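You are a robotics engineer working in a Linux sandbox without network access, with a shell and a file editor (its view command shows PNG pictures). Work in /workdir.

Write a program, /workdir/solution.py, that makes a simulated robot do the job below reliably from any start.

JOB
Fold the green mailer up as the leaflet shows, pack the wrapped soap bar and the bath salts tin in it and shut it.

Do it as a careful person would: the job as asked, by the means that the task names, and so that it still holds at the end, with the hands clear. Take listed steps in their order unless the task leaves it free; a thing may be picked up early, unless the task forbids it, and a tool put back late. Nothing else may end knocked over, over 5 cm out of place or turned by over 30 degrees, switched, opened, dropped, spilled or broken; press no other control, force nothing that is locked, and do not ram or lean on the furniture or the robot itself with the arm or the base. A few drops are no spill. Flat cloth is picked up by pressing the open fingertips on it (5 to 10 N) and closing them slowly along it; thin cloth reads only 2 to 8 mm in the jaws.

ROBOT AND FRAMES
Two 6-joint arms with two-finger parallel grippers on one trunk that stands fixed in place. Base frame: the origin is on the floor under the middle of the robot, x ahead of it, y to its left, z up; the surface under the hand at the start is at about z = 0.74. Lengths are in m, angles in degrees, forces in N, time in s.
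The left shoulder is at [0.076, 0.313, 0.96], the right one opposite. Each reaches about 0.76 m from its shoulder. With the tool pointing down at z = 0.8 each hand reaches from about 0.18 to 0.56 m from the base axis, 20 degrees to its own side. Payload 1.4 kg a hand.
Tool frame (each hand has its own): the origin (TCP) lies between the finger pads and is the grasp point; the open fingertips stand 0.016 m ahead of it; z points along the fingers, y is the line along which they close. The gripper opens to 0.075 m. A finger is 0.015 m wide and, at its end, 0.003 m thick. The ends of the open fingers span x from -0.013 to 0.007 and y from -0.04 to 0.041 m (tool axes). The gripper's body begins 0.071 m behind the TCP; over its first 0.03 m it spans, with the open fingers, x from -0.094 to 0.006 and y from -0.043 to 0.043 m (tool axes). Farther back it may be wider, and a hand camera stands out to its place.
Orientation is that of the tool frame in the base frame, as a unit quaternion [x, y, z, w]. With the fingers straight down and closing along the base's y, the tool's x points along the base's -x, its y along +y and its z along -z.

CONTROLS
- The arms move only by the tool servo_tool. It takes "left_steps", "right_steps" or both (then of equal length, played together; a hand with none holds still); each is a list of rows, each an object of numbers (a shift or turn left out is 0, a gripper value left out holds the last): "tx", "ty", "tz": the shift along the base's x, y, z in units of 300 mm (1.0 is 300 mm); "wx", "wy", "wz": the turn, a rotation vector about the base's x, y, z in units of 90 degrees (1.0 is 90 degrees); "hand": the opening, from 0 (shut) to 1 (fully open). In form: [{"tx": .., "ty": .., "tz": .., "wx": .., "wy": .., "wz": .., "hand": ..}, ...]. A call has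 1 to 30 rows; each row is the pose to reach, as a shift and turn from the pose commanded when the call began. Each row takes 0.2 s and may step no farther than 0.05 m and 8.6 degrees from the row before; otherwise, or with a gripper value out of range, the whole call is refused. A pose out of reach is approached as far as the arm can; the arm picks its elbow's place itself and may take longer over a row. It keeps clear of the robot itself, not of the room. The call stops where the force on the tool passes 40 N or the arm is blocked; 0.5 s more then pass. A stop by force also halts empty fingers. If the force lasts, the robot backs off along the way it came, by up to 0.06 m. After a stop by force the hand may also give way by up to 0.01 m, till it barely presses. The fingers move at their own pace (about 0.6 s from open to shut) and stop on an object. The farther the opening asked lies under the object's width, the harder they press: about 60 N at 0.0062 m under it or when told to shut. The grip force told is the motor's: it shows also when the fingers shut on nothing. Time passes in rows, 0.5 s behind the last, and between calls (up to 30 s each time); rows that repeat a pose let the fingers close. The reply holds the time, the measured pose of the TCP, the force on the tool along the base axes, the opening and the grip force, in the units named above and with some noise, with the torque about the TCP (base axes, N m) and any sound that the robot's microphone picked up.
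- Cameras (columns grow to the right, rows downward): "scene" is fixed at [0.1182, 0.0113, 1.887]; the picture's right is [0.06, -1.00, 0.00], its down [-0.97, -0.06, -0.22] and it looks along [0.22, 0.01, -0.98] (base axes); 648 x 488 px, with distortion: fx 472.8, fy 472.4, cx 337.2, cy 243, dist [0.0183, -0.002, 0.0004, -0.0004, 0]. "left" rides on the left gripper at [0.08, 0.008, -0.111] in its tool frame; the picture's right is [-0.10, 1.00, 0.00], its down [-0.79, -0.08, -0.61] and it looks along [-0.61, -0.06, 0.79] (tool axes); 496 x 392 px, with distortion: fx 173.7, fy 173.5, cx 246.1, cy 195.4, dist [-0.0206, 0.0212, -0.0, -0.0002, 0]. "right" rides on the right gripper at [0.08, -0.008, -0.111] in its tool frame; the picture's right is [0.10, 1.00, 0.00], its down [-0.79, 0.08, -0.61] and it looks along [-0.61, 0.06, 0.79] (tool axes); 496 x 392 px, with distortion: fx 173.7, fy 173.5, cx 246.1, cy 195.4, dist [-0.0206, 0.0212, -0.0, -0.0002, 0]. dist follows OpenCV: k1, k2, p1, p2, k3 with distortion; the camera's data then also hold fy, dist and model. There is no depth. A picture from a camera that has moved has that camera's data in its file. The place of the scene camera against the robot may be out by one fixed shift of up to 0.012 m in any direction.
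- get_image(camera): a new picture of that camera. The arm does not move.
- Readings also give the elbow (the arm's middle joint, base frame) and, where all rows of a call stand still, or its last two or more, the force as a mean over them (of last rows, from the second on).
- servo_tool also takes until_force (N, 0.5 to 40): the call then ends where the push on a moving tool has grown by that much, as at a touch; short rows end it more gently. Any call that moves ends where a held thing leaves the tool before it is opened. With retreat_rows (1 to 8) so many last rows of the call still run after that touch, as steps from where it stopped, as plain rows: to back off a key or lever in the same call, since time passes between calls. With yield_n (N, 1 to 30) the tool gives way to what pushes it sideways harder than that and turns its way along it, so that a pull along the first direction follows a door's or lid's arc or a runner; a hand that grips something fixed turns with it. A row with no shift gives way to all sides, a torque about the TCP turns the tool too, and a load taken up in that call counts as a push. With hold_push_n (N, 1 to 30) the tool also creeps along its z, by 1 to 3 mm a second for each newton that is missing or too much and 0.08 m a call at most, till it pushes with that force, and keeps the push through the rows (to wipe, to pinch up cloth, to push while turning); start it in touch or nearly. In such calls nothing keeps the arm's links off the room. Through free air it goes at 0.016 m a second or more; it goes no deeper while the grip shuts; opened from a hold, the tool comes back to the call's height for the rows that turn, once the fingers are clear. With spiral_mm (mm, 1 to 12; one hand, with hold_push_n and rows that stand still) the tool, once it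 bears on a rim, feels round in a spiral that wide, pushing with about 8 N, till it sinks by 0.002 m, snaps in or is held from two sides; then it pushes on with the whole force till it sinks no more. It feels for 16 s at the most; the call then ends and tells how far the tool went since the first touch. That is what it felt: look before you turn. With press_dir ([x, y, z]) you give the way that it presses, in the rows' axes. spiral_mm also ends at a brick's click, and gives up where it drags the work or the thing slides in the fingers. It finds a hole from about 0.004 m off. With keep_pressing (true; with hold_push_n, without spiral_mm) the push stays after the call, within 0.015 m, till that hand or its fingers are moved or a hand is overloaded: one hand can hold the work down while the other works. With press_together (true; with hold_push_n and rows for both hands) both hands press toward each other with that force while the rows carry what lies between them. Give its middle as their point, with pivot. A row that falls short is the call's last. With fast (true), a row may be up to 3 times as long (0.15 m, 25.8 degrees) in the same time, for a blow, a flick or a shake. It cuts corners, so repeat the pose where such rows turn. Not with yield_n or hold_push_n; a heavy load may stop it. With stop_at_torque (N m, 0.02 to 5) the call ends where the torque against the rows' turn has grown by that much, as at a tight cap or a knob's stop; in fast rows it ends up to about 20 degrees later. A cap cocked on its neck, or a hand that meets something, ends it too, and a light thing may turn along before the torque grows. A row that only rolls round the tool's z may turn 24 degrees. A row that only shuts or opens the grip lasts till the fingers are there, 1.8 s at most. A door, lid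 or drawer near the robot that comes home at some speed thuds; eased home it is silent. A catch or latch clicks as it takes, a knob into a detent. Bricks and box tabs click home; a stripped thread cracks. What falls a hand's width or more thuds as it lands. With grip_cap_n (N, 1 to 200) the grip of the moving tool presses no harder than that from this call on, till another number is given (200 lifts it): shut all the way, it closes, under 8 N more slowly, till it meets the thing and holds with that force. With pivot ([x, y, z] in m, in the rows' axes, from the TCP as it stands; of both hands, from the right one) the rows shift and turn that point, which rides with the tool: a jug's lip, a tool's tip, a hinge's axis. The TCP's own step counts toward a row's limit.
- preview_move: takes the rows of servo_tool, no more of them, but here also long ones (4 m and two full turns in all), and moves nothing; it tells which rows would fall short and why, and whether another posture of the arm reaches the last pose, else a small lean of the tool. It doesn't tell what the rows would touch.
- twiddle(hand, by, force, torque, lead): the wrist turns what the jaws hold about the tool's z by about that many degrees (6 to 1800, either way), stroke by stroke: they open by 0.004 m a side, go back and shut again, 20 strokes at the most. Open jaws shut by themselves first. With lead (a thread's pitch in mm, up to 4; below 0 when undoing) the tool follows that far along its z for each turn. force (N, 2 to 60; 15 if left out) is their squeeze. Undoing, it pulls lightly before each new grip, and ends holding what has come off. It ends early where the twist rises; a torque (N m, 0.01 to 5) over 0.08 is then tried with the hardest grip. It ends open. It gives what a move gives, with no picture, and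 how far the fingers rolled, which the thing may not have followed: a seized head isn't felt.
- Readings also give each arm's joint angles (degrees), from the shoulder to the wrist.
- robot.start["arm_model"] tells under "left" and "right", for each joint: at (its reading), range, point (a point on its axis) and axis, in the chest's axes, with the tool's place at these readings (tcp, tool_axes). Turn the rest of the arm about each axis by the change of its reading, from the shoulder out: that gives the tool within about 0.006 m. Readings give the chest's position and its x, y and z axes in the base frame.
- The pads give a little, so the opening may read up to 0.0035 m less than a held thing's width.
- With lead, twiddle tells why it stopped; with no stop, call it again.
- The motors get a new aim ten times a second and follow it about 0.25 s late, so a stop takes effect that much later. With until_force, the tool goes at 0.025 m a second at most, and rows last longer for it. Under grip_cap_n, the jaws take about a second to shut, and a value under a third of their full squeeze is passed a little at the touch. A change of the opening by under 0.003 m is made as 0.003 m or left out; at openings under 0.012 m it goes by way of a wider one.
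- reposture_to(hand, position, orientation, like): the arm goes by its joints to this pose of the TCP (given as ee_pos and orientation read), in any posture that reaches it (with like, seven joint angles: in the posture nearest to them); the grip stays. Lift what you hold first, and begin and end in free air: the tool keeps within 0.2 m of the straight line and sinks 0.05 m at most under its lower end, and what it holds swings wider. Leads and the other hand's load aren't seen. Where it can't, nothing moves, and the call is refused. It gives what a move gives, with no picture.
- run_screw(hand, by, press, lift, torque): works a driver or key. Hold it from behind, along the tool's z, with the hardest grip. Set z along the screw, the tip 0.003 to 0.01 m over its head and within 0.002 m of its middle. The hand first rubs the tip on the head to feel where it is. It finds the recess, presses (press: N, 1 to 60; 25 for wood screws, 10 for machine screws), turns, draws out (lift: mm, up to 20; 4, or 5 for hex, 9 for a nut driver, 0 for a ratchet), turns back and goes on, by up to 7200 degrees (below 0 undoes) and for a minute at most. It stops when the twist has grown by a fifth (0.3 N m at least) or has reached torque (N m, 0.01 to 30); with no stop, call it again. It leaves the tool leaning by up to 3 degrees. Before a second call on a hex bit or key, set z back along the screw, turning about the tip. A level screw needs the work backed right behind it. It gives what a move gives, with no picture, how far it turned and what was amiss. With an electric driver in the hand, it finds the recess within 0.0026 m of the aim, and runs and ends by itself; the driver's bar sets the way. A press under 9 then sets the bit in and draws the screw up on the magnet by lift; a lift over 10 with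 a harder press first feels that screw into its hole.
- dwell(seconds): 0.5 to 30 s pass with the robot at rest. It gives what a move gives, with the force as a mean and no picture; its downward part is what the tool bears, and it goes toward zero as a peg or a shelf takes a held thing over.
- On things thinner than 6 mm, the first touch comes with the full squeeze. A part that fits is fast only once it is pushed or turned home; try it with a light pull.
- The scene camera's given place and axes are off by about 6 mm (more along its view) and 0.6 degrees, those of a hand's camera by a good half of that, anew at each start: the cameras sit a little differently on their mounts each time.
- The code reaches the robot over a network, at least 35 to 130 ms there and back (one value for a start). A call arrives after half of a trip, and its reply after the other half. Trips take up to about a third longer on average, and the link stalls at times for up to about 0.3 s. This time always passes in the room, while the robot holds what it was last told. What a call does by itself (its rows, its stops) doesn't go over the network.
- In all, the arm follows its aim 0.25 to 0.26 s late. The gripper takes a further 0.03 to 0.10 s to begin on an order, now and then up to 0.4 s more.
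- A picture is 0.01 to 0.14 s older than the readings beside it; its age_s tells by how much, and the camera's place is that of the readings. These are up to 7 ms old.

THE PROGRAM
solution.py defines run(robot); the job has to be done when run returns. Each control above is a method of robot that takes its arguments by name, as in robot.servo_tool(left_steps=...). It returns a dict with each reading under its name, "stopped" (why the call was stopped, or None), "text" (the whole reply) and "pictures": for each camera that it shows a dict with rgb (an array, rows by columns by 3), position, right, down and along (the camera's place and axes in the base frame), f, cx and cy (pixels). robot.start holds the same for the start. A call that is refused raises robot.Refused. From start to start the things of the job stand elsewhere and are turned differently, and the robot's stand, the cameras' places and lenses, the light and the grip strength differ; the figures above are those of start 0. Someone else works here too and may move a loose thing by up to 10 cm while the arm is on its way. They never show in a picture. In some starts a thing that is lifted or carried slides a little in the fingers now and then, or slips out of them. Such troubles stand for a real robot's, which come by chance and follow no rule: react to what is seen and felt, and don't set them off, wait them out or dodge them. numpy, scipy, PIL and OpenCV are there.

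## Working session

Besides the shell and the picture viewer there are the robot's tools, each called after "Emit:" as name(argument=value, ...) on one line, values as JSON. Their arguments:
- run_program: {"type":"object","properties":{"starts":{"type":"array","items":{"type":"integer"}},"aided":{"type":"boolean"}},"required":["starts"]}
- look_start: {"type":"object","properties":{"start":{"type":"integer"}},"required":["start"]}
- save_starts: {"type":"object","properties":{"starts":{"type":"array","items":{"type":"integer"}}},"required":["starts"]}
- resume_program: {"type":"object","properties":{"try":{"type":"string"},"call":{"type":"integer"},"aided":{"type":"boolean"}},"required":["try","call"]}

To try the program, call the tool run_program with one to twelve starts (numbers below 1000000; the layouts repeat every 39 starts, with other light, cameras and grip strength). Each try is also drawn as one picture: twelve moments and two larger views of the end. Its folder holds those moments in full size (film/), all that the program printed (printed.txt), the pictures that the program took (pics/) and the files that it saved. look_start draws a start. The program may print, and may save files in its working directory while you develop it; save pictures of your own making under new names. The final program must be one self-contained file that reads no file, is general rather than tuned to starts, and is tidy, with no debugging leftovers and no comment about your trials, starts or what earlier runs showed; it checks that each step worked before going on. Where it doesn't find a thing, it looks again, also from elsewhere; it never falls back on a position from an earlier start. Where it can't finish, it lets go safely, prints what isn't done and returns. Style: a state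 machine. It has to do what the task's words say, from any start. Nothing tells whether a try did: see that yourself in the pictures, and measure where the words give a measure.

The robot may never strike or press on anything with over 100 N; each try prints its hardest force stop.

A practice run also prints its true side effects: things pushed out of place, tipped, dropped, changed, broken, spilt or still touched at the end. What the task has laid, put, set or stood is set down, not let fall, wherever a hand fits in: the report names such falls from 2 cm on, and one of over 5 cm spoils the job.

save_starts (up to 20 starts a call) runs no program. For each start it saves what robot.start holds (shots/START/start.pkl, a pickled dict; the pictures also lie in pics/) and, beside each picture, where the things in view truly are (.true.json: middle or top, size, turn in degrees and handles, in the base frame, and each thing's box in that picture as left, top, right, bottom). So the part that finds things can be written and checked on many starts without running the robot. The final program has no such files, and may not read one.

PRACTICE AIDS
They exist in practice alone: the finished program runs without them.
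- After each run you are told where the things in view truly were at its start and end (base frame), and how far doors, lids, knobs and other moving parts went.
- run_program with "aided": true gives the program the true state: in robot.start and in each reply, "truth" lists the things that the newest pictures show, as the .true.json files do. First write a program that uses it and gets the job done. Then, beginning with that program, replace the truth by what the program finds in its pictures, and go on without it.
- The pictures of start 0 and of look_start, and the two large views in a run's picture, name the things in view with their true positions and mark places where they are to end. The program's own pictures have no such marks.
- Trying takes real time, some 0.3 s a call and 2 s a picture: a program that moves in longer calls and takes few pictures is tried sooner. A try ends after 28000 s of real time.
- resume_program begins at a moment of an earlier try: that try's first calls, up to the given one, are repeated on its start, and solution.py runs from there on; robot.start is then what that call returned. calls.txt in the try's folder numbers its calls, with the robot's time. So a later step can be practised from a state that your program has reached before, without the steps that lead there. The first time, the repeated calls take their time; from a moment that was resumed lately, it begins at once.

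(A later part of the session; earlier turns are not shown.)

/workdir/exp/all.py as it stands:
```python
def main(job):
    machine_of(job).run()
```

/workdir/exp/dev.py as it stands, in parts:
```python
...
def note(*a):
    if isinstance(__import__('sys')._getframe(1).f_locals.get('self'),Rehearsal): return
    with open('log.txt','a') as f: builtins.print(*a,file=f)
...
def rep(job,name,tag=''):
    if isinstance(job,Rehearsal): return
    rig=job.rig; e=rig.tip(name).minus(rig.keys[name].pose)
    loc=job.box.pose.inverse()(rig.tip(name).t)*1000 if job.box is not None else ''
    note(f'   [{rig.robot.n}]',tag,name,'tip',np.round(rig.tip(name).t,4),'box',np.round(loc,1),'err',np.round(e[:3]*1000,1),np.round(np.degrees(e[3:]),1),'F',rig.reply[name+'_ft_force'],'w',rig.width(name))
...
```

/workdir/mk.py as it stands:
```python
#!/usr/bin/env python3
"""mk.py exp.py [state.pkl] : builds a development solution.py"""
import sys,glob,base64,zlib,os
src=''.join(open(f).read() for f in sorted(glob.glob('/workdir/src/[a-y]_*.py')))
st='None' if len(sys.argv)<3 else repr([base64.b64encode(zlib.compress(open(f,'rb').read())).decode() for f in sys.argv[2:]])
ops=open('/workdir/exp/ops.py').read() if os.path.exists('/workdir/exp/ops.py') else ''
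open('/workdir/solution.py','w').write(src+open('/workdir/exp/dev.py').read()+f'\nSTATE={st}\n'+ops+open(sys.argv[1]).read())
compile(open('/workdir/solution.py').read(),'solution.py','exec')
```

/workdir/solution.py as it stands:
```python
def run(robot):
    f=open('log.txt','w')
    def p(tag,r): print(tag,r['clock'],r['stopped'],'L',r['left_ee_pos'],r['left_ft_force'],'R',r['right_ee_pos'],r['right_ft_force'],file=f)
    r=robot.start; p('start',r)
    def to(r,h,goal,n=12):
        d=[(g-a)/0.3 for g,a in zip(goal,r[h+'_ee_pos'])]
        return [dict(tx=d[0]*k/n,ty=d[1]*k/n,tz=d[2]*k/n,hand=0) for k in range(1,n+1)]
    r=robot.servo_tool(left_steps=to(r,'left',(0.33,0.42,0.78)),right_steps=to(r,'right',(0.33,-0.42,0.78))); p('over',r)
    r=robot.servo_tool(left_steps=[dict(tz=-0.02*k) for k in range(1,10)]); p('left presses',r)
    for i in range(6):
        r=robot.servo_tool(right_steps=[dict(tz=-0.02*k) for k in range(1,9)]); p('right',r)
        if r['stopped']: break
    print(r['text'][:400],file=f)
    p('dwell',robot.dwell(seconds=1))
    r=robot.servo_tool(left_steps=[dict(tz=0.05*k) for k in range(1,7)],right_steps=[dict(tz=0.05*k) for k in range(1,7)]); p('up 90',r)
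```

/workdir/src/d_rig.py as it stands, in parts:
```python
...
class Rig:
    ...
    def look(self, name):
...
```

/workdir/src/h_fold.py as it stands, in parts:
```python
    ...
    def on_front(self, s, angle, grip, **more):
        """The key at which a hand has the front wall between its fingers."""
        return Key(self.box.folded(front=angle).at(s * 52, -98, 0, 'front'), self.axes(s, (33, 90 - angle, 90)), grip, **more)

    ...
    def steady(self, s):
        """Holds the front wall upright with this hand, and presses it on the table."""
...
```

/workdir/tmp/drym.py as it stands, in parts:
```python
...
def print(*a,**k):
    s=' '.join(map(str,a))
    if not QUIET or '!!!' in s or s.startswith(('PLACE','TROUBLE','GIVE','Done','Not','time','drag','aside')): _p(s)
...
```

```bash
cd /workdir && cat rl; cat mku; ls runs/124_start0/*.pkl | grep state; ls runs/125_start2/*.pkl | grep state; W=400 C=190 ./rs runs/125_start2 "STEP roll" 80
```

```text
#!/bin/bash
# rl dir [from] [n]: very compact log of peeks: tag, angles, tip place and error
sed -n "/${2:-.}/,\$p" $1/log.txt | grep -v "^SAVED\|^search\|^blank\|^calibrated\|^  File\|^    [a-z~^]\|^Traceback" | sed -E 's/ +/ /g; s/M \[([^,]*), ([^,]*),[^]]*\] yaw ([-0-9.]*)/\1,\2,\3/; s/ tilt 0 / /; s/ tip \[[^]]*\]//; s/\[ /[/g; s/ \]/]/g; s/ [0-9.]+s at / /; s/; the commanded.*//' | sed -E "s/ (${DROP:-zzz})\*?=[-0-9()+]+//g" | sed -E 's/(err \[[^]]*\]) \[[^]]*\] F/\1 F/' | awk '/^ \[[0-9]+\] (left|right) box/ {sub(/^ \[[0-9]+\] (left|right) box/,""); printf " |%s",$0; next} {printf "\n%s",$0} END{print ""}' | cut -c1-${W:-230} | head -${3:-60}
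#!/bin/bash
# mku "stop purpose" tries [state]: the machine up to a step
(echo "STOP='$1'; TRIES=$2"; cat /workdir/exp/upto.py) > /workdir/tmp/upto.py; /workdir/mk.py /workdir/tmp/upto.py $3
runs/124_start0/state_365.pkl
runs/124_start0/state_393.pkl
runs/124_start0/state_422.pkl
runs/124_start0/state_439.pkl
runs/124_start0/state_464.pkl
runs/124_start0/state_478.pkl
runs/124_start0/state_494.pkl
runs/124_start0/state_518.pkl
runs/124_start0/state_540.pkl
runs/124_start0/state_886.pkl
runs/125_start2/state_169.pkl
runs/125_start2/state_209.pkl
runs/125_start2/state_231.pkl
runs/125_start2/state_249.pkl
runs/125_start2/state_270.pkl
runs/125_start2/state_284.pkl
runs/125_start2/state_302.pkl
runs/125_start2/state_315.pkl
runs/125_start2/state_344.pkl
runs/125_start2/state_361.pkl
runs/125_start2/state_407.pkl
runs/125_start2/state_444.pkl
runs/125_start2/state_478.pkl
runs/125_start2/state_512.pkl
runs/125_start2/state_554.pkl
STEP roll the right wall in 1
[367] SEE 0.93 [0.37 0.014] -98.5 err [2. -0.1 0.2] 
[369] . touch up y-100.0 tilt 1 front=92 back=92 lid=-35 topR=-1 innerR=13 earFR=89 earBR=86 earFL=87 earBL=86 | [79.6 58.7 26.1] err [-0.9 -1.5 -4.6] F [4.2, -2.9, -4.2] w 0.0
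 [369] PIN left box [-51.2 -60.3 40.8] err [-5.2 -0.1 -1.2] F [-1.5, 1.5, 16.8] w 0.0016
[373] . outer up y-99.0 front=92 back=89 outerR=90 topR=8 innerR=24 earFR=90 earBR=90 earFL=87 earBL=86 | [95. -9.1 62.7] err [-2.7 2.4 0.6] F [-0.9, -1.7, -1.7] w 0.0277
 [373] PIN left box [-51.2 -59.9 40.7] err [-4.9 -0.1 -1.3] F [-0.7, 0.0, 15.9] w 0.0014
[375] . arc y-99.0 front=91 back=89 lid=-35 outerR=90 topR=72 innerR=37 earFR=90 earBR=90 earFL=87 earBL=86 | [98.2 -10. 57.2] err [-3. -1.8 2.4] F [-1.6, 1.6, 12.7] w 0.0284
 [375] PIN left box [-51.2 -59.9 40.7] err [-4.9 -0.1 -1.3] F [-1.7, 0.9, 16.7] w 0.0014
[378] . rolled y-99.0 front=91 back=89 outerR=89 topR=100 innerR=58 earFR=90 earBR=90 earFL=87 earBL=86 | [76.1 -5.3 13.4] err [3.2 3.5 1.4] F [-3.5, -3.5, 2.1] w 0.0277
 [378] PIN left box [-51.3 -60.3 40.7] err [-5.2 0. -1.3] F [-1.0, 0.7, 16.1] w 0.0016
[380] . pinched y-99.0 front=91 back=89 outerR=90 topR=74 innerR=107 earFR=90 earBR=90 outerL=0 earFL=87 earBL=86 | [84.9 -5.9 13.3] err [2.6 2.7 3.3] F [4.4, 2.7, 0.8] w 0.0059
 [380] PIN left box [-51.3 -60.3 40.8] err [-5.3 0. -1.2] F [-0.7, 0.5, 15.0] w 0.0016
 TEXT 381 stopped in row 5 (left hand): the force on the tool passed its limit at 40 N (the readings are from after the stop)
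TROUBLE a move was stopped: stopped in row 5 (left hand): the force on the tool passed its limit at 40 N (the readings are from after the stop)
[398] SEE 0.92 [0.369 0.015] -97.9 err [1.9 0.3 0.] outerR*=93(+4) topR*=53(-20) innerR*=138(+33)
STEP roll the right wall in 2
[413] SEE 0.82 [0.369 0.015] -97.5 err [0.8 -0.4 0.3] outerR=94(+4) topR=54(-19) innerR=137(+33) earFL=82(-5)
[416] . rolled y-99.0 front=91 back=88 outerR=90 topR=73 innerR=104 earFR=90 earBR=90 outerL=0 earFL=87 earBL=86 | [81.8 -7.2 11.9] err [0.6 -1.9 -0.1] F [1.0, 0.0, 3.1] w 0.0283
 [416] PIN left box [-54.6 -57.8 41.3] err [-2.7 1.8 -0.7] F [-1.4, 0.9, 16.3] w 0.0014
[418] . pinched y-99.0 front=91 back=88 outerR=90 topR=72 innerR=108 earFR=90 earBR=90 outerL=1 earFL=87 earBL=86 | [85.7 -9.2 6.3] err [-0.9 2.4 -3.7] F [3.0, 3.5, 0.0] w 0.0058
 [418] PIN left box [-54.5 -57.8 41.2] err [-2.7 1.7 -0.8] F [-0.7, -0.4, 16.9] w 0.0014
[422] . dragged y-99.0 front=91 back=88 outerR=90 topR=73 innerR=108 earFR=90 earBR=90 outerL=1 earFL=87 earBL=86 | [86. -7.6 19.8] err [0.6 1.9 1.8] F [-1.0, -0.8, 4.8] w 0.0063
 [422] PIN left box [-54.3 -57.8 41.1] err [-2.7 1.5 -0.9] F [-2.0, 1.0, 17.2] w 0.0014
[425] . pinched y-99.0 front=91 back=88 outerR=90 topR=72 innerR=108 earFR=90 earBR=90 outerL=1 earFL=87 earBL=86 | [86.4 -7. 17.9] err [1.2 1.5 7.9] F [-1.6, -1.3, 8.4] w 0.0058
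 [425] PIN left box [-54.3 -57.8 41.1] err [-2.7 1.5 -0.9] F [-1.7, 0.7, 16.8] w 0.0014
[429] . dragged y-99.0 front=91 back=88 outerR=90 topR=73 innerR=107 earFR=90 earBR=90 outerL=1 earFL=87 earBL=86 | [85.9 -6.8 19.5] err [1.5 1.9 1.5] F [-2.9, -0.2, 4.6] w 0.0061
 [429] PIN left box [-54.1 -57.9 41.] err [-2.9 1.3 -1.] F [-1.6, 0.3, 16.9] w 0.0014
[432] . pinched y-99.0 front=91 back=88 outerR=90 topR=72 innerR=108 earFR=90 earBR=90 outerL=1 earFL=87 earBL=86 | [85.9 -7.1 17.5] err [1.2 2. 7.5] F [-1.2, -0.4, 7.3] w 0.0056
 [432] PIN left box [-54. -57.9 41.] err [-2.9 1.2 -1.] F [-1.8, 0.7, 15.3] w 0.0014
[436] . dragged y-99.0 front=91 back=88 outerR=90 topR=74 innerR=107 earFR=90 earBR=90 outerL=1 earFL=87 earBL=86 | [86.6 -6.2 11.2] err [1.9 1.2 -6.8] F [0.0, 0.9, 0.0] w 0.0061
 [436] PIN left box [-54.1 -57.9 41.1] err [-2.9 1.3 -0.9] F [-2.0, -0.4, 18.1] w 0.0014
[444] SEE 0.89 [0.369 0.013] -97.8 err [1.4 -0.8 0.1] outerR*=53(+2) topR*=54(+2) innerR*=62(+2) earFL=83(-4)
STEP roll the right wall in 3
[447] . outer up y-99.0 front=92 back=88 lid=-35 outerR=90 topR=52 innerR=61 earFR=90 earBR=90 outerL=1 earFL=87 earBL=86 | [71.6 -8.5 60.8] err [2. 3.7 3.9] F [-2.9, -3.3, 0.8] w 0.036
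 [447] PIN left box [-55. -58.1 41.1] err [-3. 1.2 -0.9] F [0.0, -0.3, 16.2] w 0.0014
[450] . rolled y-99.0 front=91 back=88 lid=-35 outerR=89 topR=72 innerR=88 earFR=90 earBR=89 outerL=1 earFL=87 earBL=86 | [77.1 -7.4 13.] err [0.9 2.8 1.] F [-4.5, -2.3, 0.9] w 0.0292
 [450] PIN left box [-54.9 -58.3 41.] err [-3.2 1.2 -1.] F [-0.4, 0.1, 16.7] w 0.0014
[452] . pinched y-99.0 front=91 back=88 outerR=90 topR=72 innerR=108 earFR=90 earBR=90 outerL=1 earFL=87 earBL=86 wingL=19 | [85. -8. 9.3] err [0.5 3. -0.7] F [1.9, 2.6, -0.5] w 0.0059
 [452] PIN left box [-54.9 -58.3 41.] err [-3.2 1.2 -1.] F [-0.2, -0.1, 17.0] w 0.0014
[456] . dragged y-99.0 front=91 back=88 lid=-35 outerR=90 topR=73 innerR=108 earFR=90 earBR=90 outerL=1 earFL=87 earBL=86 | [85.3 -7.6 20.1] err [0.8 2.6 2.1] F [0.1, -0.1, 6.0] w 0.0063
 [456] PIN left box [-55. -58.2 40.9] err [-3.1 1.2 -1.1] F [-0.4, 1.1, 16.6] w 0.0014
[459] . pinched y-99.0 front=91 back=88 lid=-35 outerR=90 topR=72 innerR=108 earFR=90 earBR=90 outerL=1 earFL=87 earBL=86 | [84.6 -7.7 16.6] err [0.8 3.3 6.6] F [-1.3, -1.5, 7.6] w 0.0058
 [459] PIN left box [-55. -58.3 41.] err [-3.1 1.2 -1.] F [0.2, 0.2, 16.2] w 0.0014
[463] . dragged y-99.0 front=91 back=88 lid=-35 outerR=90 topR=73 innerR=107 earFR=90 earBR=90 outerL=1 earFL=87 earBL=86 | [85.4 -6.5 19.4] err [1.8 2.4 1.4] F [-3.6, -0.1, 5.1] w 0.0061
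 [463] PIN left box [-54.9 -58.2 40.9] err [-3.1 1.1 -1.] F [-0.6, 0.2, 17.0] w 0.0014
[466] . pinched y-99.0 front=91 back=88 lid=-35 outerR=90 topR=72 innerR=108 earFR=90 earBR=90 outerL=1 earFL=87 earBL=86 | [85.6 -5.5 17.1] err [2.8 2. 7.1] F [-0.4, 0.1, 7.1] w 0.0056
 [466] PIN left box [-54.8 -58.3 41.] err [-3.2 1.1 -1.] F [-0.1, -0.1, 15.5] w 0.0014
[470] . dragged y-99.0 front=91 back=88 outerR=90 topR=74 innerR=107 earFR=90 earBR=90 outerL=1 earFL=87 earBL=86 | [85.7 -6.2 13.6] err [2.1 2.1 -4.4] F [0.6, 1.5, 0.9] w 0.0061
 [470] PIN left box [-54.9 -58.4 41.] err [-3.2 1.1 -1.] F [0.1, 0.2, 17.6] w 0.0014
[478] SEE 0.89 [0.369 0.014] -98.0 err [1.7 0.3 -0.1] outerR*=52(+0) topR*=68(+16) innerR*=42(-19) earFL=83(-4)
STEP roll the right wall in 4
[481] . outer up y-99.0 front=92 back=87 lid=-35 outerR=90 topR=51 innerR=62 earFR=90 earBR=90 outerL=1 earFL=87 earBL=86 | [72.5 -8. 59.4] err [2.3 2.7 2.5] F [-2.3, -3.6, 1.3] w 0.0362
 [481] PIN left box [-53.6 -58.8 40.9] err [-3.3 1.1 -1.1] F [0.4, -1.3, 17.1] w 0.0014
[484] . rolled y-99.0 front=91 back=87 outerR=90 topR=69 innerR=90 earFR=90 earBR=90 outerL=1 earFL=87 earBL=86 | [77.1 -6.6 13.7] err [1.8 2.7 1.7] F [-5.3, -2.9, 1.7] w 0.0292
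 [484] PIN left box [-53.5 -59. 40.9] err [-3.6 1.1 -1.1] F [0.0, 0.2, 16.0] w 0.0014
[486] . pinched y-99.0 front=91 back=87 outerR=90 topR=72 innerR=108 earFR=90 earBR=90 outerL=1 earFL=87 earBL=86 | [86. -8.4 9.6] err [-0.1 2. -0.4] F [4.4, 3.7, 0.0] w 0.0059
 [486] PIN left box [-53.5 -59. 40.9] err [-3.6 1.1 -1.1] F [0.4, -0.1, 17.3] w 0.0014
[490] . dragged y-99.0 front=91 back=87 lid=-35 outerR=90 topR=73 innerR=108 earFR=90 earBR=90 outerL=1 earFL=87 earBL=86 | [86.2 -7.7 21.6] err [0.6 1.8 3.6] F [0.8, -0.4, 7.2] w 0.0063
 [490] PIN left box [-53.5 -58.9 40.9] err [-3.5 1.1 -1.1] F [0.0, -0.3, 16.9] w 0.0014
[493] . pinched y-99.0 front=91 back=87 outerR=90 topR=72 innerR=108 earFR=90 earBR=90 outerL=1 earFL=87 earBL=86 | [85.9 -6.6 16.7] err [1.7 1.9 6.7] F [-2.4, -1.0, 8.3] w 0.0058
 [493] PIN left box [-53.5 -59. 40.9] err [-3.6 1.1 -1.1] F [0.2, 0.1, 15.9] w 0.0014
[497] . dragged y-99.0 front=91 back=87 outerR=90 topR=73 innerR=107 earFR=90 earBR=90 outerL=1 earFL=87 earBL=86 | [86. -6.8 19.2] err [1.5 1.8 1.2] F [-2.2, -0.5, 4.2] w 0.0061
 [497] PIN left box [-53.4 -59. 40.9] err [-3.6 1. -1.1] F [0.2, 0.0, 17.7] w 0.0014
[500] . pinched y-99.0 front=91 back=87 outerR=90 topR=72 innerR=108 earFR=90 earBR=90 outerL=1 earFL=87 earBL=86 | [86.3 -7.8 18.6] err [0.5 1.7 8.6] F [-1.2, 0.9, 9.1] w 0.0056
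 [500] PIN left box [-53.4 -58.9 40.9] err [-3.5 1. -1.1] F [0.5, -0.2, 15.9] w 0.0014
[504] . dragged y-99.0 front=91 back=87 outerR=90 topR=73 innerR=107 earFR=90 earBR=90 outerL=1 earFL=87 earBL=86 | [87.4 -5.7 9.2] err [2.4 0.2 -8.8] F [-0.4, 0.9, 0.4] w 0.0061
 [504] PIN left box [-53.3 -58.9 40.9] err [-3.5 0.9 -1.1] F [-0.2, 0.4, 17.3] w 0.0014
[512] SEE 0.90 [0.369 0.014] -98.1 err [1.3 0.2 -0.1] outerR*=52(+0) topR*=65(+14) innerR*=46(-15) earFL=83(-4)
STEP roll the right wall in 5
[515] . outer up y-99.0 front=92 back=87 lid=-35 outerR=90 topR=52 innerR=61 earFR=90 earBR=90 outerL=1 earFL=87 earBL=86 | [72.9 -9.2 60.2] err [1.1 2.5 3.3] F [-4.2, -3.7, 1.7] w 0.036
 [515] PIN left box [-53.4 -58.7 40.8] err [-3.7 0.8 -1.1] F [0.9, 0.9, 16.4] w 0.0014
[518] . rolled y-99.0 front=91 back=87 outerR=89 topR=74 innerR=85 earFR=90 earBR=90 outerL=1 earFL=87 earBL=86 | [77.2 -6.6 13.3] err [1.8 2.5 1.3] F [-3.9, -1.7, 1.1] w 0.0292
 [518] PIN left box [-53.3 -58.8 40.8] err [-3.8 0.8 -1.1] F [-0.2, 0.4, 16.7] w 0.0016
[520] . pinched y-99.0 front=91 back=87 outerR=90 topR=72 innerR=108 earFR=90 earBR=90 outerL=1 earFL=87 earBL=86 | [86.1 -7.7 8.5] err [0.6 1.9 -1.5] F [2.8, 3.1, 0.0] w 0.0059
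 [520] PIN left box [-53.3 -58.8 40.9] err [-3.8 0.8 -1.] F [-0.9, 0.0, 17.0] w 0.0016
[524] . dragged y-99.0 front=91 back=87 outerR=90 topR=73 innerR=108 earFR=90 earBR=90 outerL=1 earFL=87 earBL=86 | [86.4 -7.7 18.3] err [0.5 1.5 0.3] F [-1.5, -2.4, 4.9] w 0.0063
 [524] PIN left box [-53.2 -58.7 40.8] err [-3.6 0.7 -1.2] F [-0.3, 0.6, 16.3] w 0.0016
[527] . pinched y-99.0 front=91 back=87 outerR=90 topR=72 innerR=108 earFR=90 earBR=90 outerL=1 earFL=87 earBL=86 | [86.4 -7. 17.1] err [1.2 1.4 7.1] F [-0.7, -0.1, 9.0] w 0.0058
 [527] PIN left box [-53.2 -58.8 40.8] err [-3.7 0.7 -1.2] F [0.8, 0.0, 16.5] w 0.0016
[531] . dragged y-99.0 front=91 back=87 outerR=90 topR=73 innerR=107 earFR=90 earBR=90 outerL=1 earFL=87 earBL=86 | [86.4 -6.9 20.6] err [1.3 1.4 2.6] F [-1.0, -1.0, 6.1] w 0.0061
```

```bash
cd /workdir && ./mk.py exp/all.py runs/124_start0/state_540.pkl && echo ok; W=400 C=200 DROP="ear[FB][LR]" ./rs runs/124_start0 "STEP roll" 32
```

```text
ok
STEP roll the right wall in 1
[371] SEE 0.92 [0.378 0.005] -87.5 err [2.5 0.6 -0.] topR=4(+6) innerR=6(-5)
[373] . touch up y-88.0 tilt 1 front=92 back=92 lid=-28 topR=-1 innerR=11 wingL=20 | [80. 59.6 25.3] err [0.2 -2. -5.3] F [6.5, -2.4, -3.2] w 0.0
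 [373] PIN left box [-56.3 -57. 39.4] err [0.3 3.2 -2.6] F [-2.5, 1.9, 16.0] w 0.0018
[377] . outer up y-87.0 front=91 back=84 lid=-28 outerR=90 topR=12 innerR=24 | [97.3 -10.7 61.4] err [-4.6 -0.5 -0.7] F [-0.9, -3.6, -1.9] w 0.028
 [377] PIN left box [-56.6 -55.8 39.1] err [1.6 3.5 -2.9] F [-1.8, -0.4, 14.7] w 0.0018
[379] . arc y-87.0 front=91 back=85 outerR=89 topR=98 innerR=67 outerL=1 | [100.3 -14.4 44.1] err [-6.9 -4.7 -10.7] F [-2.1, 4.0, 4.9] w 0.0285
 [379] PIN left box [-56.4 -55.8 39.] err [1.6 3.3 -3.] F [-0.1, -1.1, 14.5] w 0.0018
[382] . rolled y-87.0 front=91 back=86 outerR=89 topR=98 innerR=60 outerL=1 | [78.4 -6.9 13.4] err [1.1 1.7 1.4] F [-3.8, -2.7, 2.1] w 0.028
 [382] PIN left box [-56.3 -55.7 39.1] err [1.7 3.3 -2.9] F [-0.9, -1.3, 16.2] w 0.0018
[384] . pinched y-87.0 front=91 back=86 outerR=90 topR=73 innerR=108 outerL=1 | [86.5 -7.3 12.9] err [0.7 1.5 2.9] F [1.4, 2.8, 0.5] w 0.0057
 [384] PIN left box [-56.6 -55.8 39.] err [1.6 3.5 -3.] F [-1.4, 0.1, 16.2] w 0.0018
 TEXT 387 heard: click, click
[388] . dragged y-87.0 front=91 back=87 outerR=90 topR=89 innerR=92 outerL=1 | [87. -8.3 18.8] err [-0.3 1. 0.8] F [-0.7, -0.3, 4.4] w 0.0065
 [388] PIN left box [-56.4 -55.7 38.8] err [1.7 3.4 -3.2] F [0.4, 0.0, 14.9] w 0.0018
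[393] SEE 0.89 [0.378 0.006] -87.2 err [2.2 1.9 0.2] 
STEP lift the left flap 1
[398] SEE 0.92 [0.371 0.032] -86.4 err [3.1 1.2 -0.] 
TROUBLE the mailer had been moved
[413] SEE 0.93 [0.371 0.033] -86.3 err [2.6 2.2 0.1] topL*=1(+0) innerL*=1(+1)
STEP lift the left flap 2
[426] SEE 0.89 [0.372 0.032] -86.4 err [3.5 1.4 0.] 
[430] . tipped y-86.0 front=91 back=87 lid=-29 outerR=90 topR=89 innerR=92 innerL=41 wingL=19 | [-179.7 -36.7 16.9] err [0. 4.1 -3.3] F [-2.9, 3.5, 16.9] w 0.0575
[439] SEE 0.91 [0.367 0.03] -87.7 err [2.8 2.6 -0.4] topL*=0(+1) innerL*=11(-0)
STEP roll the left wall in 1
[445] SEE 0.91 [0.365 0.029] -87.1 err [2.3 0.6 0.2] 
[448] . outer up y-87.0 front=91 back=87 lid=-29 outerR=90 topR=89 innerR=92 outerL=90 topL=8 innerL=23 wingL=19 | [-96.9 -9.8 61.2] err [-3.8 -0.3 -1.] F [0.1, 2.9, -2.3] w 0.028
 [448] PIN right box [53.5 -55.7 39.3] err [-2.3 -3.1 -2.7] F [-2.7, -0.4, 13.6] w 0.0018
[450] . arc y-87.0 front=91 back=87 outerR=90 topR=89 innerR=92 outerL=89 topL=101 innerL=63 wingL=19 | [-99.5 -11.7 45.5] err [-4.6 3.4 -9.3] F [-2.5, -4.1, 6.0] w 0.0285
 [450] PIN right box [53.3 -55.5 39.2] err [-2.1 -2.9 -2.8] F [-2.0, -0.7, 14.5] w 0.0018
[453] . rolled y-87.0 front=91 back=87 outerR=90 topR=89 innerR=92 outerL=89 topL=100 innerL=60 wingL=8 | [-78.7 -6.1 12.5] err [2. -1.2 0.5] F [-4.5, 2.6, 2.5] w 0.028
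 [453] PIN right box [53.4 -55.5 39.2] err [-2.1 -3. -2.8] F [-2.4, -1.2, 13.2] w 0.0018
```

Emit:
resume_program(try="124_start0", call=540, aided=true)

```text
start 0: the program ran to its end; ended at 1190 s after 142 calls; force stops 0; side effects: none; picture: runs/129_start0/film.png
truly, at the start (base frame, m): green mailer middle [0.327, 0.065, 0.741], turned -111.0 degrees; wrapped soap bar middle [0.525, 0.264, 0.749], turned 61.0 degrees; green mailer inside top [0.33, 0.063, 0.742], turned -111.0 degrees; bath salts tin middle [0.477, -0.225, 0.749], turned -148.0 degrees; green mailer right outer wall middle [0.284, -0.049, 0.741], turned to -0.0 degrees (shut 90.0, open 0.0); green mailer right wall top middle [0.272, -0.081, 0.741], turned to 0.0 degrees (shut 90.0, open 0.0); green mailer right inner wall middle [0.26, -0.111, 0.741], turned to 0.0 degrees (shut 90.0, open 0.0); green mailer right front ear middle [0.207, -0.011, 0.741], turned to -0.0 degrees (shut 90.0, open 0.0); green mailer right back ear middle [0.367, -0.071, 0.741], turned to 0.0 degrees (shut 90.0, open 0.0); green mailer front wall middle [0.245, 0.095, 0.741], turned to 0.0 degrees (shut 90.0, open 0.0); green mailer back wall middle [0.408, 0.034, 0.741], turned to -0.0 degrees (shut 90.0, open 0.0); green mailer right lid wing middle [0.452, -0.096, 0.741], turned to 0.0 degrees (shut 90.0, open 0.0); green mailer lid middle [0.488, 0.004, 0.741], turned to -0.0 degrees (shut 90.0, open 0.0); green mailer left outer wall middle [0.37, 0.179, 0.741], turned to -0.0 degrees (shut 90.0, open 0.0); green mailer left front ear middle [0.287, 0.201, 0.741], turned to -0.0 degrees (shut 90.0, open 0.0); green mailer left back ear middle [0.446, 0.141, 0.741], turned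 to 0.0 degrees (shut 90.0, open 0.0)
truly, at the end (base frame, m): green mailer middle [0.295, -0.012, 0.741], turned -76.0 degrees; wrapped soap bar middle [0.289, 0.018, 0.751], turned 16.0 degrees; green mailer inside top [0.299, -0.011, 0.742], turned -76.0 degrees; bath salts tin middle [0.303, -0.046, 0.751], turned -3.0 degrees; green mailer right lid wing middle [0.34, -0.083, 0.857], turned to 95.3 degrees (shut 90.0, open 0.0); green mailer right wall top middle [0.317, -0.098, 0.803], turned to 88.3 degrees (shut 90.0, open 0.0); green mailer left lid wing middle [0.3, 0.073, 0.857], turned to 94.4 degrees (shut 90.0, open 0.0); green mailer right outer wall middle [0.317, -0.1, 0.772], turned to 89.6 degrees (shut 90.0, open 0.0); green mailer right inner wall middle [0.316, -0.096, 0.773], turned to 91.4 degrees (shut 90.0, open 0.0); green mailer left wall top middle [0.273, 0.074, 0.803], turned to 91.2 degrees (shut 90.0, open 0.0); green mailer left outer wall middle [0.272, 0.076, 0.772], turned to 89.6 degrees (shut 90.0, open 0.0); green mailer left inner wall middle [0.273, 0.071, 0.772], turned to 88.1 degrees (shut 90.0, open 0.0); green mailer tuck flap middle [0.313, -0.008, 0.923], turned to 61.6 degrees (shut 90.0, open 0.0); green mailer lid middle [0.343, 0.0, 0.858], turned to 4.2 degrees (shut 90.0, open 0.0); green mailer front wall middle [0.24, -0.026, 0.772], turned to 90.1 degrees (shut 90.0, open 0.0); green mailer back wall middle [0.348, 0.002, 0.772], turned to 91.2 degrees (shut 90.0, open 0.0)
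truly, parts that move: green mailer right outer wall turns from 90 (shut) to 0 (open) degrees: -0 at the start, -0 to 89.6 on the way, 89.6 at the end; green mailer right wall top turns from 90 (shut) to 0 (open) degrees: 0 at the start, 0 to 88.4 on the way, 88.3 at the end; green mailer right inner wall turns from 90 (shut) to 0 (open) degrees: 0 at the start, 0 to 91.6 on the way, 91.4 at the end; green mailer right front ear turns from 90 (shut) to 0 (open) degrees: -0 at the start, -0 to 89.5 on the way, 89.5 at the end; green mailer right back ear turns from 90 (shut) to 0 (open) degrees: 0 at the start, 0 to 89.5 on the way, 89.5 at the end; green mailer front wall turns from 90 (shut) to 0 (open) degrees: 0 at the start, 0 to 90.9 on the way, 90.1 at the end; green mailer back wall turns from 90 (shut) to 0 (open) degrees: -0 at the start, -0 to 91.2 on the way, 91.2 at the end; green mailer right lid wing turns from 90 (shut) to 0 (open) degrees: 0 at the start, 0 to 97.6 on the way, 95.3 at the end
Not done: crease the lid, shut the lid (it did not work in several tries).
```

```bash
cd /workdir && W=400 C=200 DROP="ear[FB][LR]|outer[LR]|top[LR]|inner[LR]|front|back" ./rs runs/129_start0 . 50
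```

```text
STEP pack the soap 1
hover soap 0.77 [-0.0015 0.0045 0. 0. 0. -0.0524]
packed soap 0.86 [-0.026 0.0001 -0.001]
[554] SEE 0.84 [0.371 -0.035] -89.5 err [1.2 0.8 -0.1] 
STEP pack the tin 1
hover tin 0.81 [-0.0015 0.0015 0. 0. 0. 0.]
packed tin 0.55 [0.023 -0.0044 -0.001]
[566] SEE 0.85 [0.371 -0.036] -89.5 err [1.3 -0.7 -0.1] 
STEP crease the lid 1
[568] . behind y-89.0 lid=-28 tuck=62 wingR=95 wingL=94 | [-0.6 127.8 125.8] err [-3.1 0.6 -3.1] F [-2.5, 1.3, 1.6] w 0.0
[570] . 30 y-89.0 lid=28 tuck=62 wingR=95 wingL=94 | [-3. 19.4 136.7] err [2.2 3. -6.7] F [6.8, -1.3, -0.7] w 0.0
[572] . alone y-89.0 lid=27 tuck=62 wingR=95 wingL=94 | [-2.8 19.6 136.7] err [2.4 2.8 -6.6] F [6.4, -2.0, -0.1] w 0.0
[574] . 74 y-80.0 lid=7 tuck=62 wingR=95 wingL=94 | [-3.8 -10.1 84.7] err [7.7 3.8 -2.9] F [1.7, 1.6, 2.2] w 0.0
[583] SEE 0.74 [0.308 -0.037] -81.0 err [5.1 2.2 -0.6] lid*=10(+6) tuck=57(-5)
PLACE [0.38 0. 0.741] -86 1 1 room 17 here -16 gap 0.082
[591] SEE 0.84 [0.378 -0.] -85.4 err [0.1 2.3 -0.1] 
[595] SEE 0.83 [0.379 -0.002] -85.4 err [0.8 0.9 -0.] 
STEP crease the lid 2
[597] . behind y-85.0 lid=4 tuck=62 wingR=95 wingL=94 | [-1. 64.3 156.9] err [-1.4 0.9 -1.5] F [1.0, 0.3, 2.2] w 0.0
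[599] . 30 y-85.0 lid=28 tuck=62 wingR=95 wingL=94 | [-3.6 18.6 135.7] err [1.2 3.7 -7.6] F [7.2, -1.5, -1.2] w 0.0
[601] . alone y-85.0 lid=28 tuck=62 wingR=95 wingL=94 | [-3.4 18.9 135.9] err [1.5 3.5 -7.5] F [6.3, -1.0, 0.2] w 0.0
[603] . 74 y-73.0 lid=7 tuck=61 wingR=95 wingL=94 | [-3.6 -11.3 83.6] err [6.1 4.1 -4.] F [1.7, -0.7, 2.2] w 0.0
[612] SEE 0.69 [0.315 -0.007] -74.3 err [6. 5.5 -1.] lid*=10(+6) tuck=55(-6)
PLACE [0.38 0. 0.741] -86 1 1 room 17 here -1 gap 0.074
TROUBLE the front wall is not in the fingers
[625] SEE 0.81 [0.343 -0.06] -73.3 err [3.4 0.4 -0.1] tuck=57(-5)
STEP crease the lid 3
[630] . behind y-73.0 lid=2 tuck=62 wingR=95 wingL=94 | [-0.6 64. 157.] err [-1.7 0.1 -1.5] F [-5.6, 2.3, 0.4] w 0.0
[632] . 30 y-73.0 lid=27 tuck=62 wingR=95 wingL=94 | [-3.8 19.5 136.2] err [1.2 4.3 -7.2] F [6.6, -1.9, -0.3] w 0.0
[634] . alone y-73.0 lid=27 tuck=62 wingR=95 wingL=94 | [-3.7 19.2 136.1] err [0.9 4.1 -7.3] F [5.3, -2.5, 0.0] w 0.0
[636] . 74 y-65.0 lid=7 tuck=62 wingR=95 wingL=94 | [-3.7 -11. 83.5] err [5.5 5.5 -4.1] F [0.9, 0.5, 3.3] w 0.0
[645] SEE 0.81 [0.277 -0.08] -65.9 err [0.9 -0.1 -0.5] lid*=6(+2)
PLACE [0.38 0. 0.741] -86 1 1 room 17 here -27 gap 0.143
[653] SEE 0.83 [0.371 -0.005] -83.8 err [0.1 1.4 -0.3] 
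[657] SEE 0.83 [0.372 -0.005] -83.9 err [1. 1. -0.4] 
STEP crease the lid 4
[659] . behind y-83.0 lid=4 tuck=62 wingR=95 wingL=94 | [0.8 63.4 157.7] err [-2.7 -1.1 -0.6] F [-0.1, 0.1, 2.1] w 0.0
[661] . 30 y-83.0 lid=28 tuck=62 wingR=95 wingL=94 | [-3.8 19. 136.2] err [1.4 4. -7.2] F [6.1, -0.3, -1.8] w 0.0
[663] . alone y-83.0 lid=28 tuck=62 wingR=95 wingL=94 | [-3.8 19. 136.4] err [1.4 4. -7.] F [5.8, -0.7, -0.1] w 0.0
[665] . 74 y-76.0 lid=7 tuck=62 wingR=95 wingL=94 | [-4.3 -11.2 84.5] err [6.1 5. -3.1] F [1.4, 0.6, 2.3] w 0.0
[674] SEE 0.74 [0.302 -0.014] -76.0 err [-0.6 1.3 0.4] lid*=6(+1)
GIVE UP it did not work in several tries
```

View /workdir/runs/129_start0/film.png

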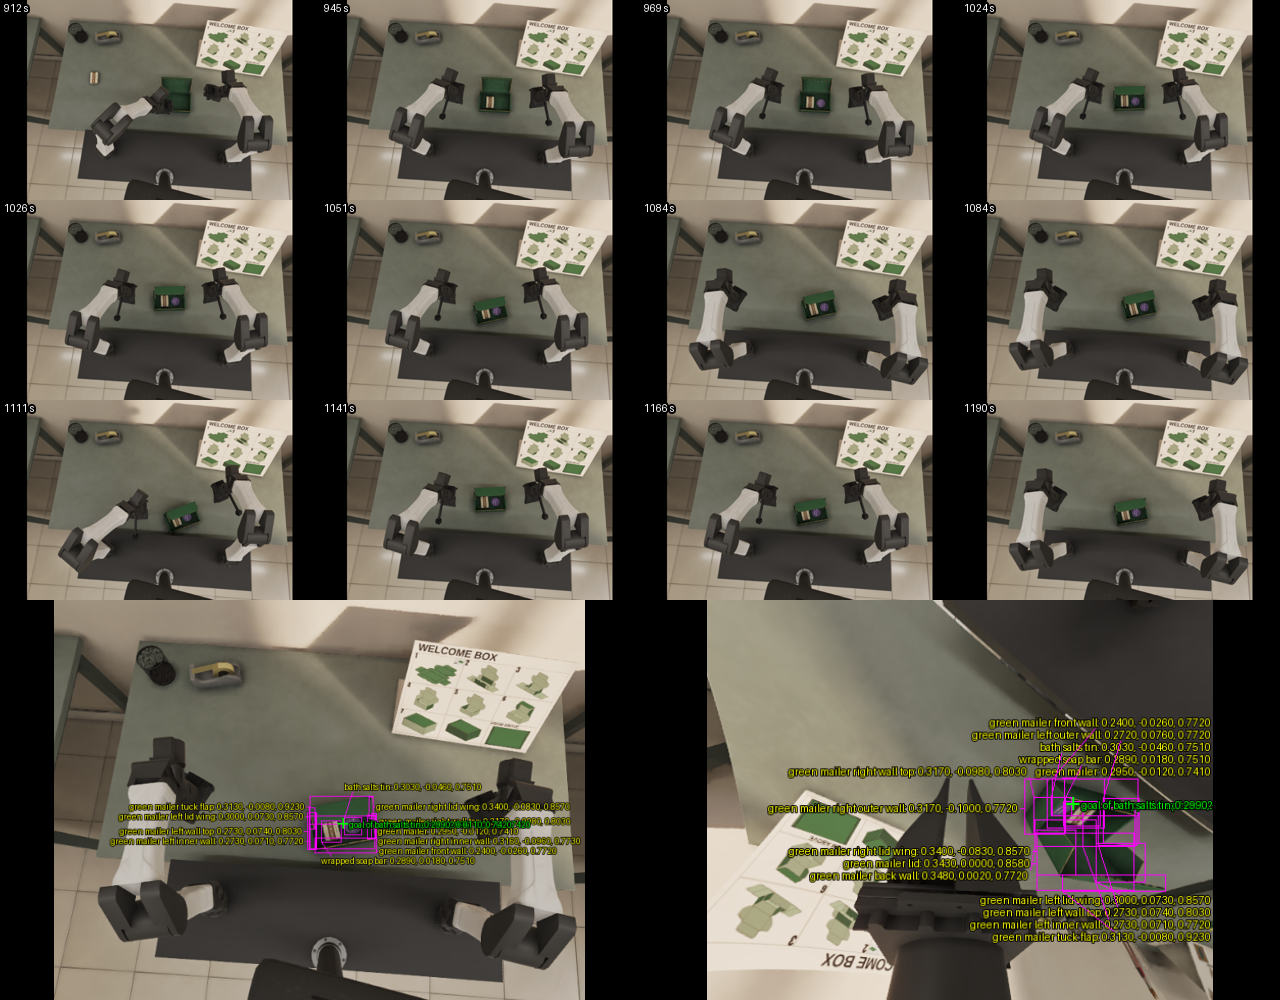

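```bash
cd /workdir && cat pic; ls runs/125_start2/pics | head -5; ls runs/125_start2/pics | wc -l; ls runs/121_start2/pics | head -20; ls tmp | tr '\n' ' '
```

```text
#!/usr/bin/env python3
"""pic dir call... : the pictures taken at these calls"""
import sys,glob
d=sys.argv[1]; calls=[int(l.split()[0]) for l in open(d+'/calls.txt') if 'get_image' in l]
P=sorted((f for f in glob.glob(d+'/pics/*.png') if not f.split('/')[-1].startswith('000')),key=lambda f:int(f.split('/')[-1].split('_')[0]))
calls=calls[len(calls)-len(P):]
print(*[P[calls.index(int(c))] for c in sys.argv[2:]])
201_scene.json
201_scene.png
203_left.json
203_left.png
204_right.json
328
000_left.json
000_left.png
000_right.json
000_right.png
000_scene.json
000_scene.png
002_scene.json
002_scene.png
003_left.json
003_left.png
004_right.json
004_right.png
006_left.json
006_left.png
009_left.json
009_left.png
011_left.json
011_left.png
014_left.json
014_left.png
a.txt a1.py a2.py b.txt base.py bd.py bk.py bw.py cal.pkl cal.py cal2.py d0.txt d1.txt d5.txt d8.txt dry.py drym.py e.py ed.py ed1.py ed122.py empty.py fr.py fr2.py geo.py it1.py leaf.png left.png m.png mont.py mp.py mp2.py mp3.py mp4.py o0 o1 o1.txt o2.py o2.txt o3.py ortho.py p1.py p10.py p11.py p12.py p2.py p3.py p4.py p5.py p6.py p7.py p8.py p9.py pf.py plan.py prof.py q.py q1.py r1.py r2.py reg2.py region.py right.png rk.py seem.py sheet0.png sheet1.png sheet2.png sheet3.png sheet4.png slk.py st.py sub.py t1.py t2.py th.py tips.py top.py top0.png top1.png tr.py upto.py 
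```

```bash
cd /workdir && rm -f tmp/m.png; python3 - <<'E'
import cv2,subprocess,numpy as np
fs=subprocess.check_output('./pic runs/125_start2 373 416 418 422',shell=True,text=True).split()
print(fs)
ims=[]
for f in fs:
    im=cv2.imread(f)[90:330,130:370]; im=np.clip(255*(im/255.)**0.6,0,255).astype(np.uint8)
    ims.append(cv2.resize(im,None,fx=2.6,fy=2.6,interpolation=cv2.INTER_CUBIC))
cv2.imwrite('tmp/m.png',np.vstack([np.hstack(ims[:2]),np.hstack(ims[2:])]))
E
```

```text
['runs/125_start2/pics/412_right.png', 'runs/125_start2/pics/456_right.png', 'runs/125_start2/pics/458_right.png', 'runs/125_start2/pics/462_right.png']
```

View /workdir/tmp/m.png

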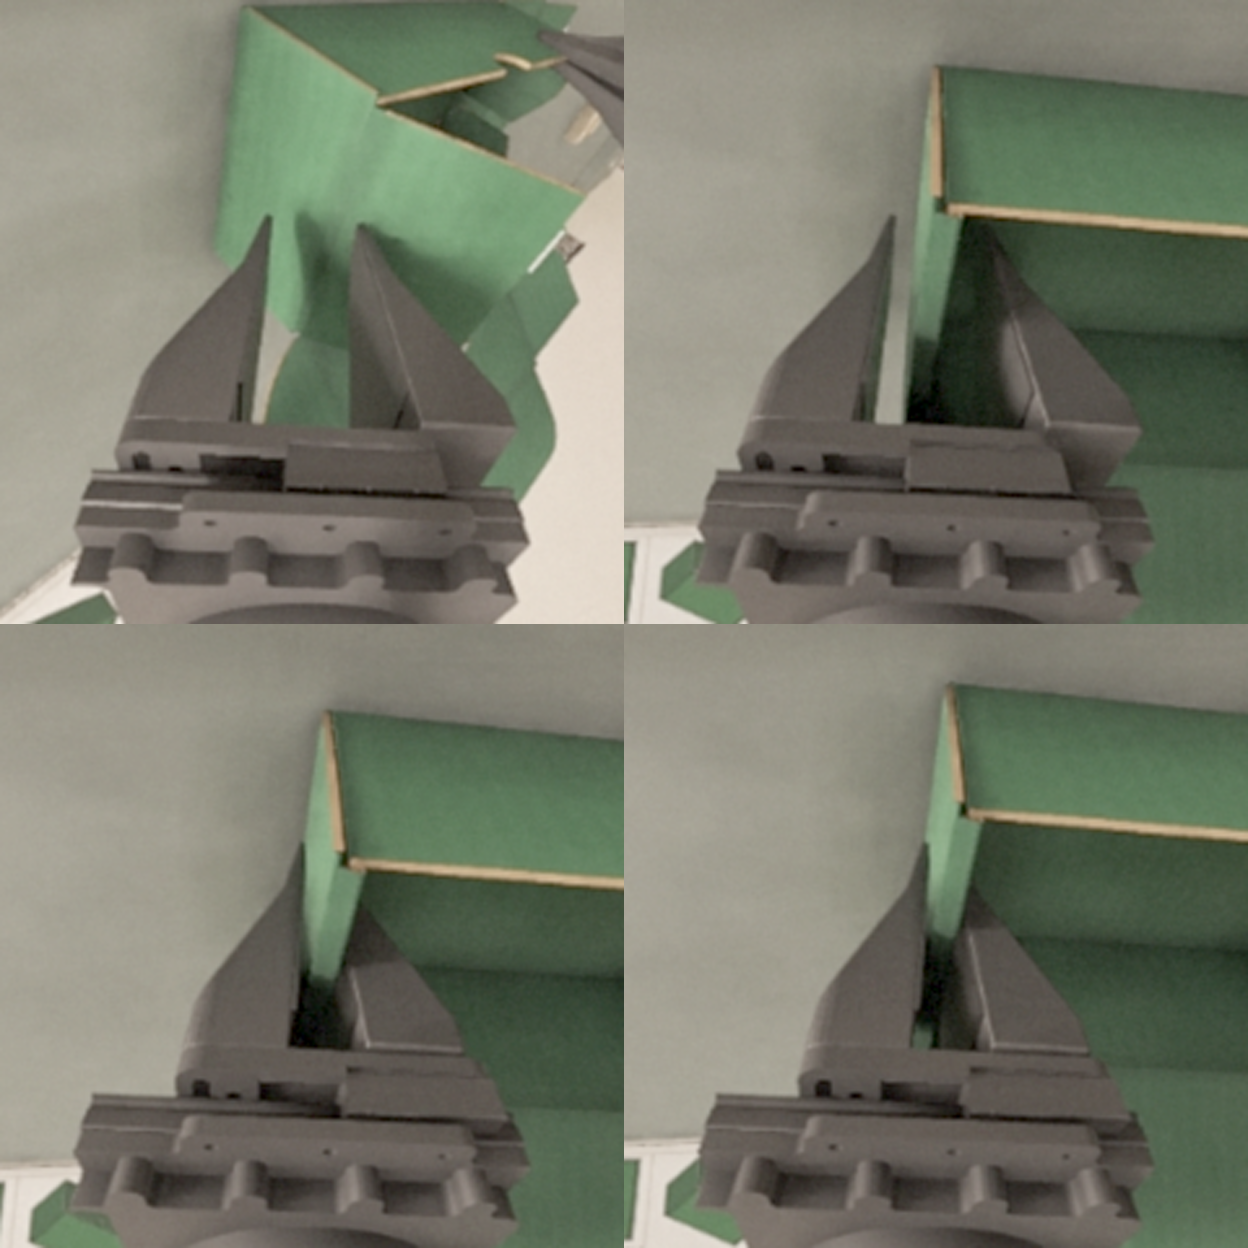

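```bash
cd /workdir && cat > exp/e92.py <<'E'
def main(job):
    rig=job.rig; s=RIGHT
    def key(z, grip=0.0, y=-8, lean=(0,8,0), x=88, **more): return job.key(s, x, y, z, lean, grip, **more)
    def pk(tag):
        rig.look('right'); T=rig.robot.truth
        note(tag, 'clicks', rig.clicks, ' '.join(f"{k}={T[k]['now']}" for k in ('front','back','outerR','topR','innerR','earFR','earBR') if k in T), 'tilt', T['green mailer']['tilt']); rep(job,'right')
        return rig.clicks>c0
    c0=rig.clicks
    job.steady(LEFT)
    job.go(s, job.key(s, 82, -8, 90, (0, 8, 0), 0.036)); job.go(s, key(22, 0.028, x=84), speed=0.05); pk('astride')
    job.go(s, key(22, wait=7), squeeze=3)
    if pk('light'): return
    job.go(s, key(18, push=-8*UP, wait=2), speed=0.01)
    if pk('drag 8'): return
    job.go(LEFT, job.on_front(LEFT, 84, 0.0, push=-15*UP, wait=1), squeeze=40)
    if pk('front out'): return
    job.go(s, [key(18), key(18,0.016,wait=1), key(22,0.016)]); job.go(s, key(22, wait=7), squeeze=3)
    if pk('light again'): return
    job.go(s, key(18, push=-8*UP, wait=2), speed=0.01)
    if pk('drag 8 again'): return
    for N,F in ((8,15),(14,24),(22,32)):
        job.go(s, [key(18), key(18,0.016,wait=1), key(52,0.016)]); job.go(s, key(52, wait=7), squeeze=N)
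        if pk(f'high pinch {N}'): return
        job.go(s, key(50, push=-F*UP, wait=2), speed=0.01)
        if pk(f'drag {F}'): return
        job.go(s, key(50))
E
./mk.py exp/e92.py runs/125_start2/state_407.pkl && echo ok
```

```text
ok
```

Emit:
resume_program(try="125_start2", call=407, aided=true)

```text
start 2: the program ran to its end; ended at 793 s after 25 calls; force stops 1, the hardest at 40 N; side effects: pillow box front is still touched; pillow box right side is still touched; pillow box right inner is still touched; picture: runs/130_start2/film.png
truly, at the start (base frame, m): green mailer middle [0.414, 0.029, 0.741], turned -89.0 degrees; wrapped soap bar middle [0.535, 0.315, 0.749], turned -58.0 degrees; green mailer inside top [0.418, 0.029, 0.742], turned -89.0 degrees; bath salts tin middle [0.626, -0.187, 0.749], turned 180.0 degrees; green mailer left inner wall middle [0.411, 0.217, 0.741], turned to 0.0 degrees (shut 90.0, open 0.0); green mailer right inner wall middle [0.416, -0.159, 0.741], turned to 0.0 degrees (shut 90.0, open 0.0); green mailer left wall top middle [0.412, 0.184, 0.741], turned to 0.0 degrees (shut 90.0, open 0.0); green mailer right wall top middle [0.416, -0.127, 0.741], turned to 0.0 degrees (shut 90.0, open 0.0)
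truly, at the end (base frame, m): green mailer middle [0.377, 0.014, 0.741], turned -99.0 degrees; wrapped soap bar middle [0.521, 0.465, 0.749], turned 4.0 degrees; green mailer inside top [0.381, 0.014, 0.742], turned -99.0 degrees; bath salts tin middle [0.368, -0.472, 0.749], turned -173.0 degrees; green mailer right wall top middle [0.364, -0.073, 0.803], turned to 87.9 degrees (shut 90.0, open 0.0); green mailer right inner wall middle [0.364, -0.071, 0.773], turned to 92.5 degrees (shut 90.0, open 0.0); green mailer right outer wall middle [0.363, -0.075, 0.772], turned to 89.6 degrees (shut 90.0, open 0.0); green mailer right front ear middle [0.329, -0.068, 0.773], turned to 89.5 degrees (shut 90.0, open 0.0); green mailer left front ear middle [0.357, 0.108, 0.773], turned to 87.0 degrees (shut 90.0, open 0.0); green mailer right back ear middle [0.395, -0.078, 0.771], turned to 89.5 degrees (shut 90.0, open 0.0); green mailer front wall middle [0.319, 0.024, 0.771], turned to 83.6 degrees (shut 90.0, open 0.0); green mailer left back ear middle [0.423, 0.099, 0.771], turned to 85.7 degrees (shut 90.0, open 0.0); green mailer left outer wall middle [0.396, 0.135, 0.741], turned to 0.6 degrees (shut 90.0, open 0.0); green mailer right lid wing middle [0.451, -0.104, 0.848], turned to 0.0 degrees (shut 90.0, open 0.0); green mailer back wall middle [0.434, 0.006, 0.772], turned to 88.4 degrees (shut 90.0, open 0.0); green mailer left wall top middle [0.401, 0.168, 0.742], turned to -0.0 degrees (shut 90.0, open 0.0)
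truly, parts that move: green mailer left inner wall turns from 90 (shut) to 0 (open) degrees: 0 at the start, 0 to 0 on the way, 0 at the end; green mailer right inner wall turns from 90 (shut) to 0 (open) degrees: 0 at the start, 0 to 107.1 on the way, 92.5 at the end; green mailer left wall top turns from 90 (shut) to 0 (open) degrees: 0 at the start, 0 to 0 on the way, -0 at the end; green mailer right wall top turns from 90 (shut) to 0 (open) degrees: 0 at the start, 0 to 87.9 on the way, 87.9 at the end; green mailer right outer wall turns from 90 (shut) to 0 (open) degrees: 89.8 at the start, 89.6 to 89.8 on the way, 89.6 at the end; green mailer right front ear turns from 90 (shut) to 0 (open) degrees: 89.5 at the start, 89.5 to 89.5 on the way, 89.5 at the end; green mailer right back ear turns from 90 (shut) to 0 (open) degrees: 89.5 at the start, 89.5 to 89.5 on the way, 89.5 at the end; green mailer left front ear turns from 90 (shut) to 0 (open) degrees: 87 at the start, 87 to 87 on the way, 87 at the end
```

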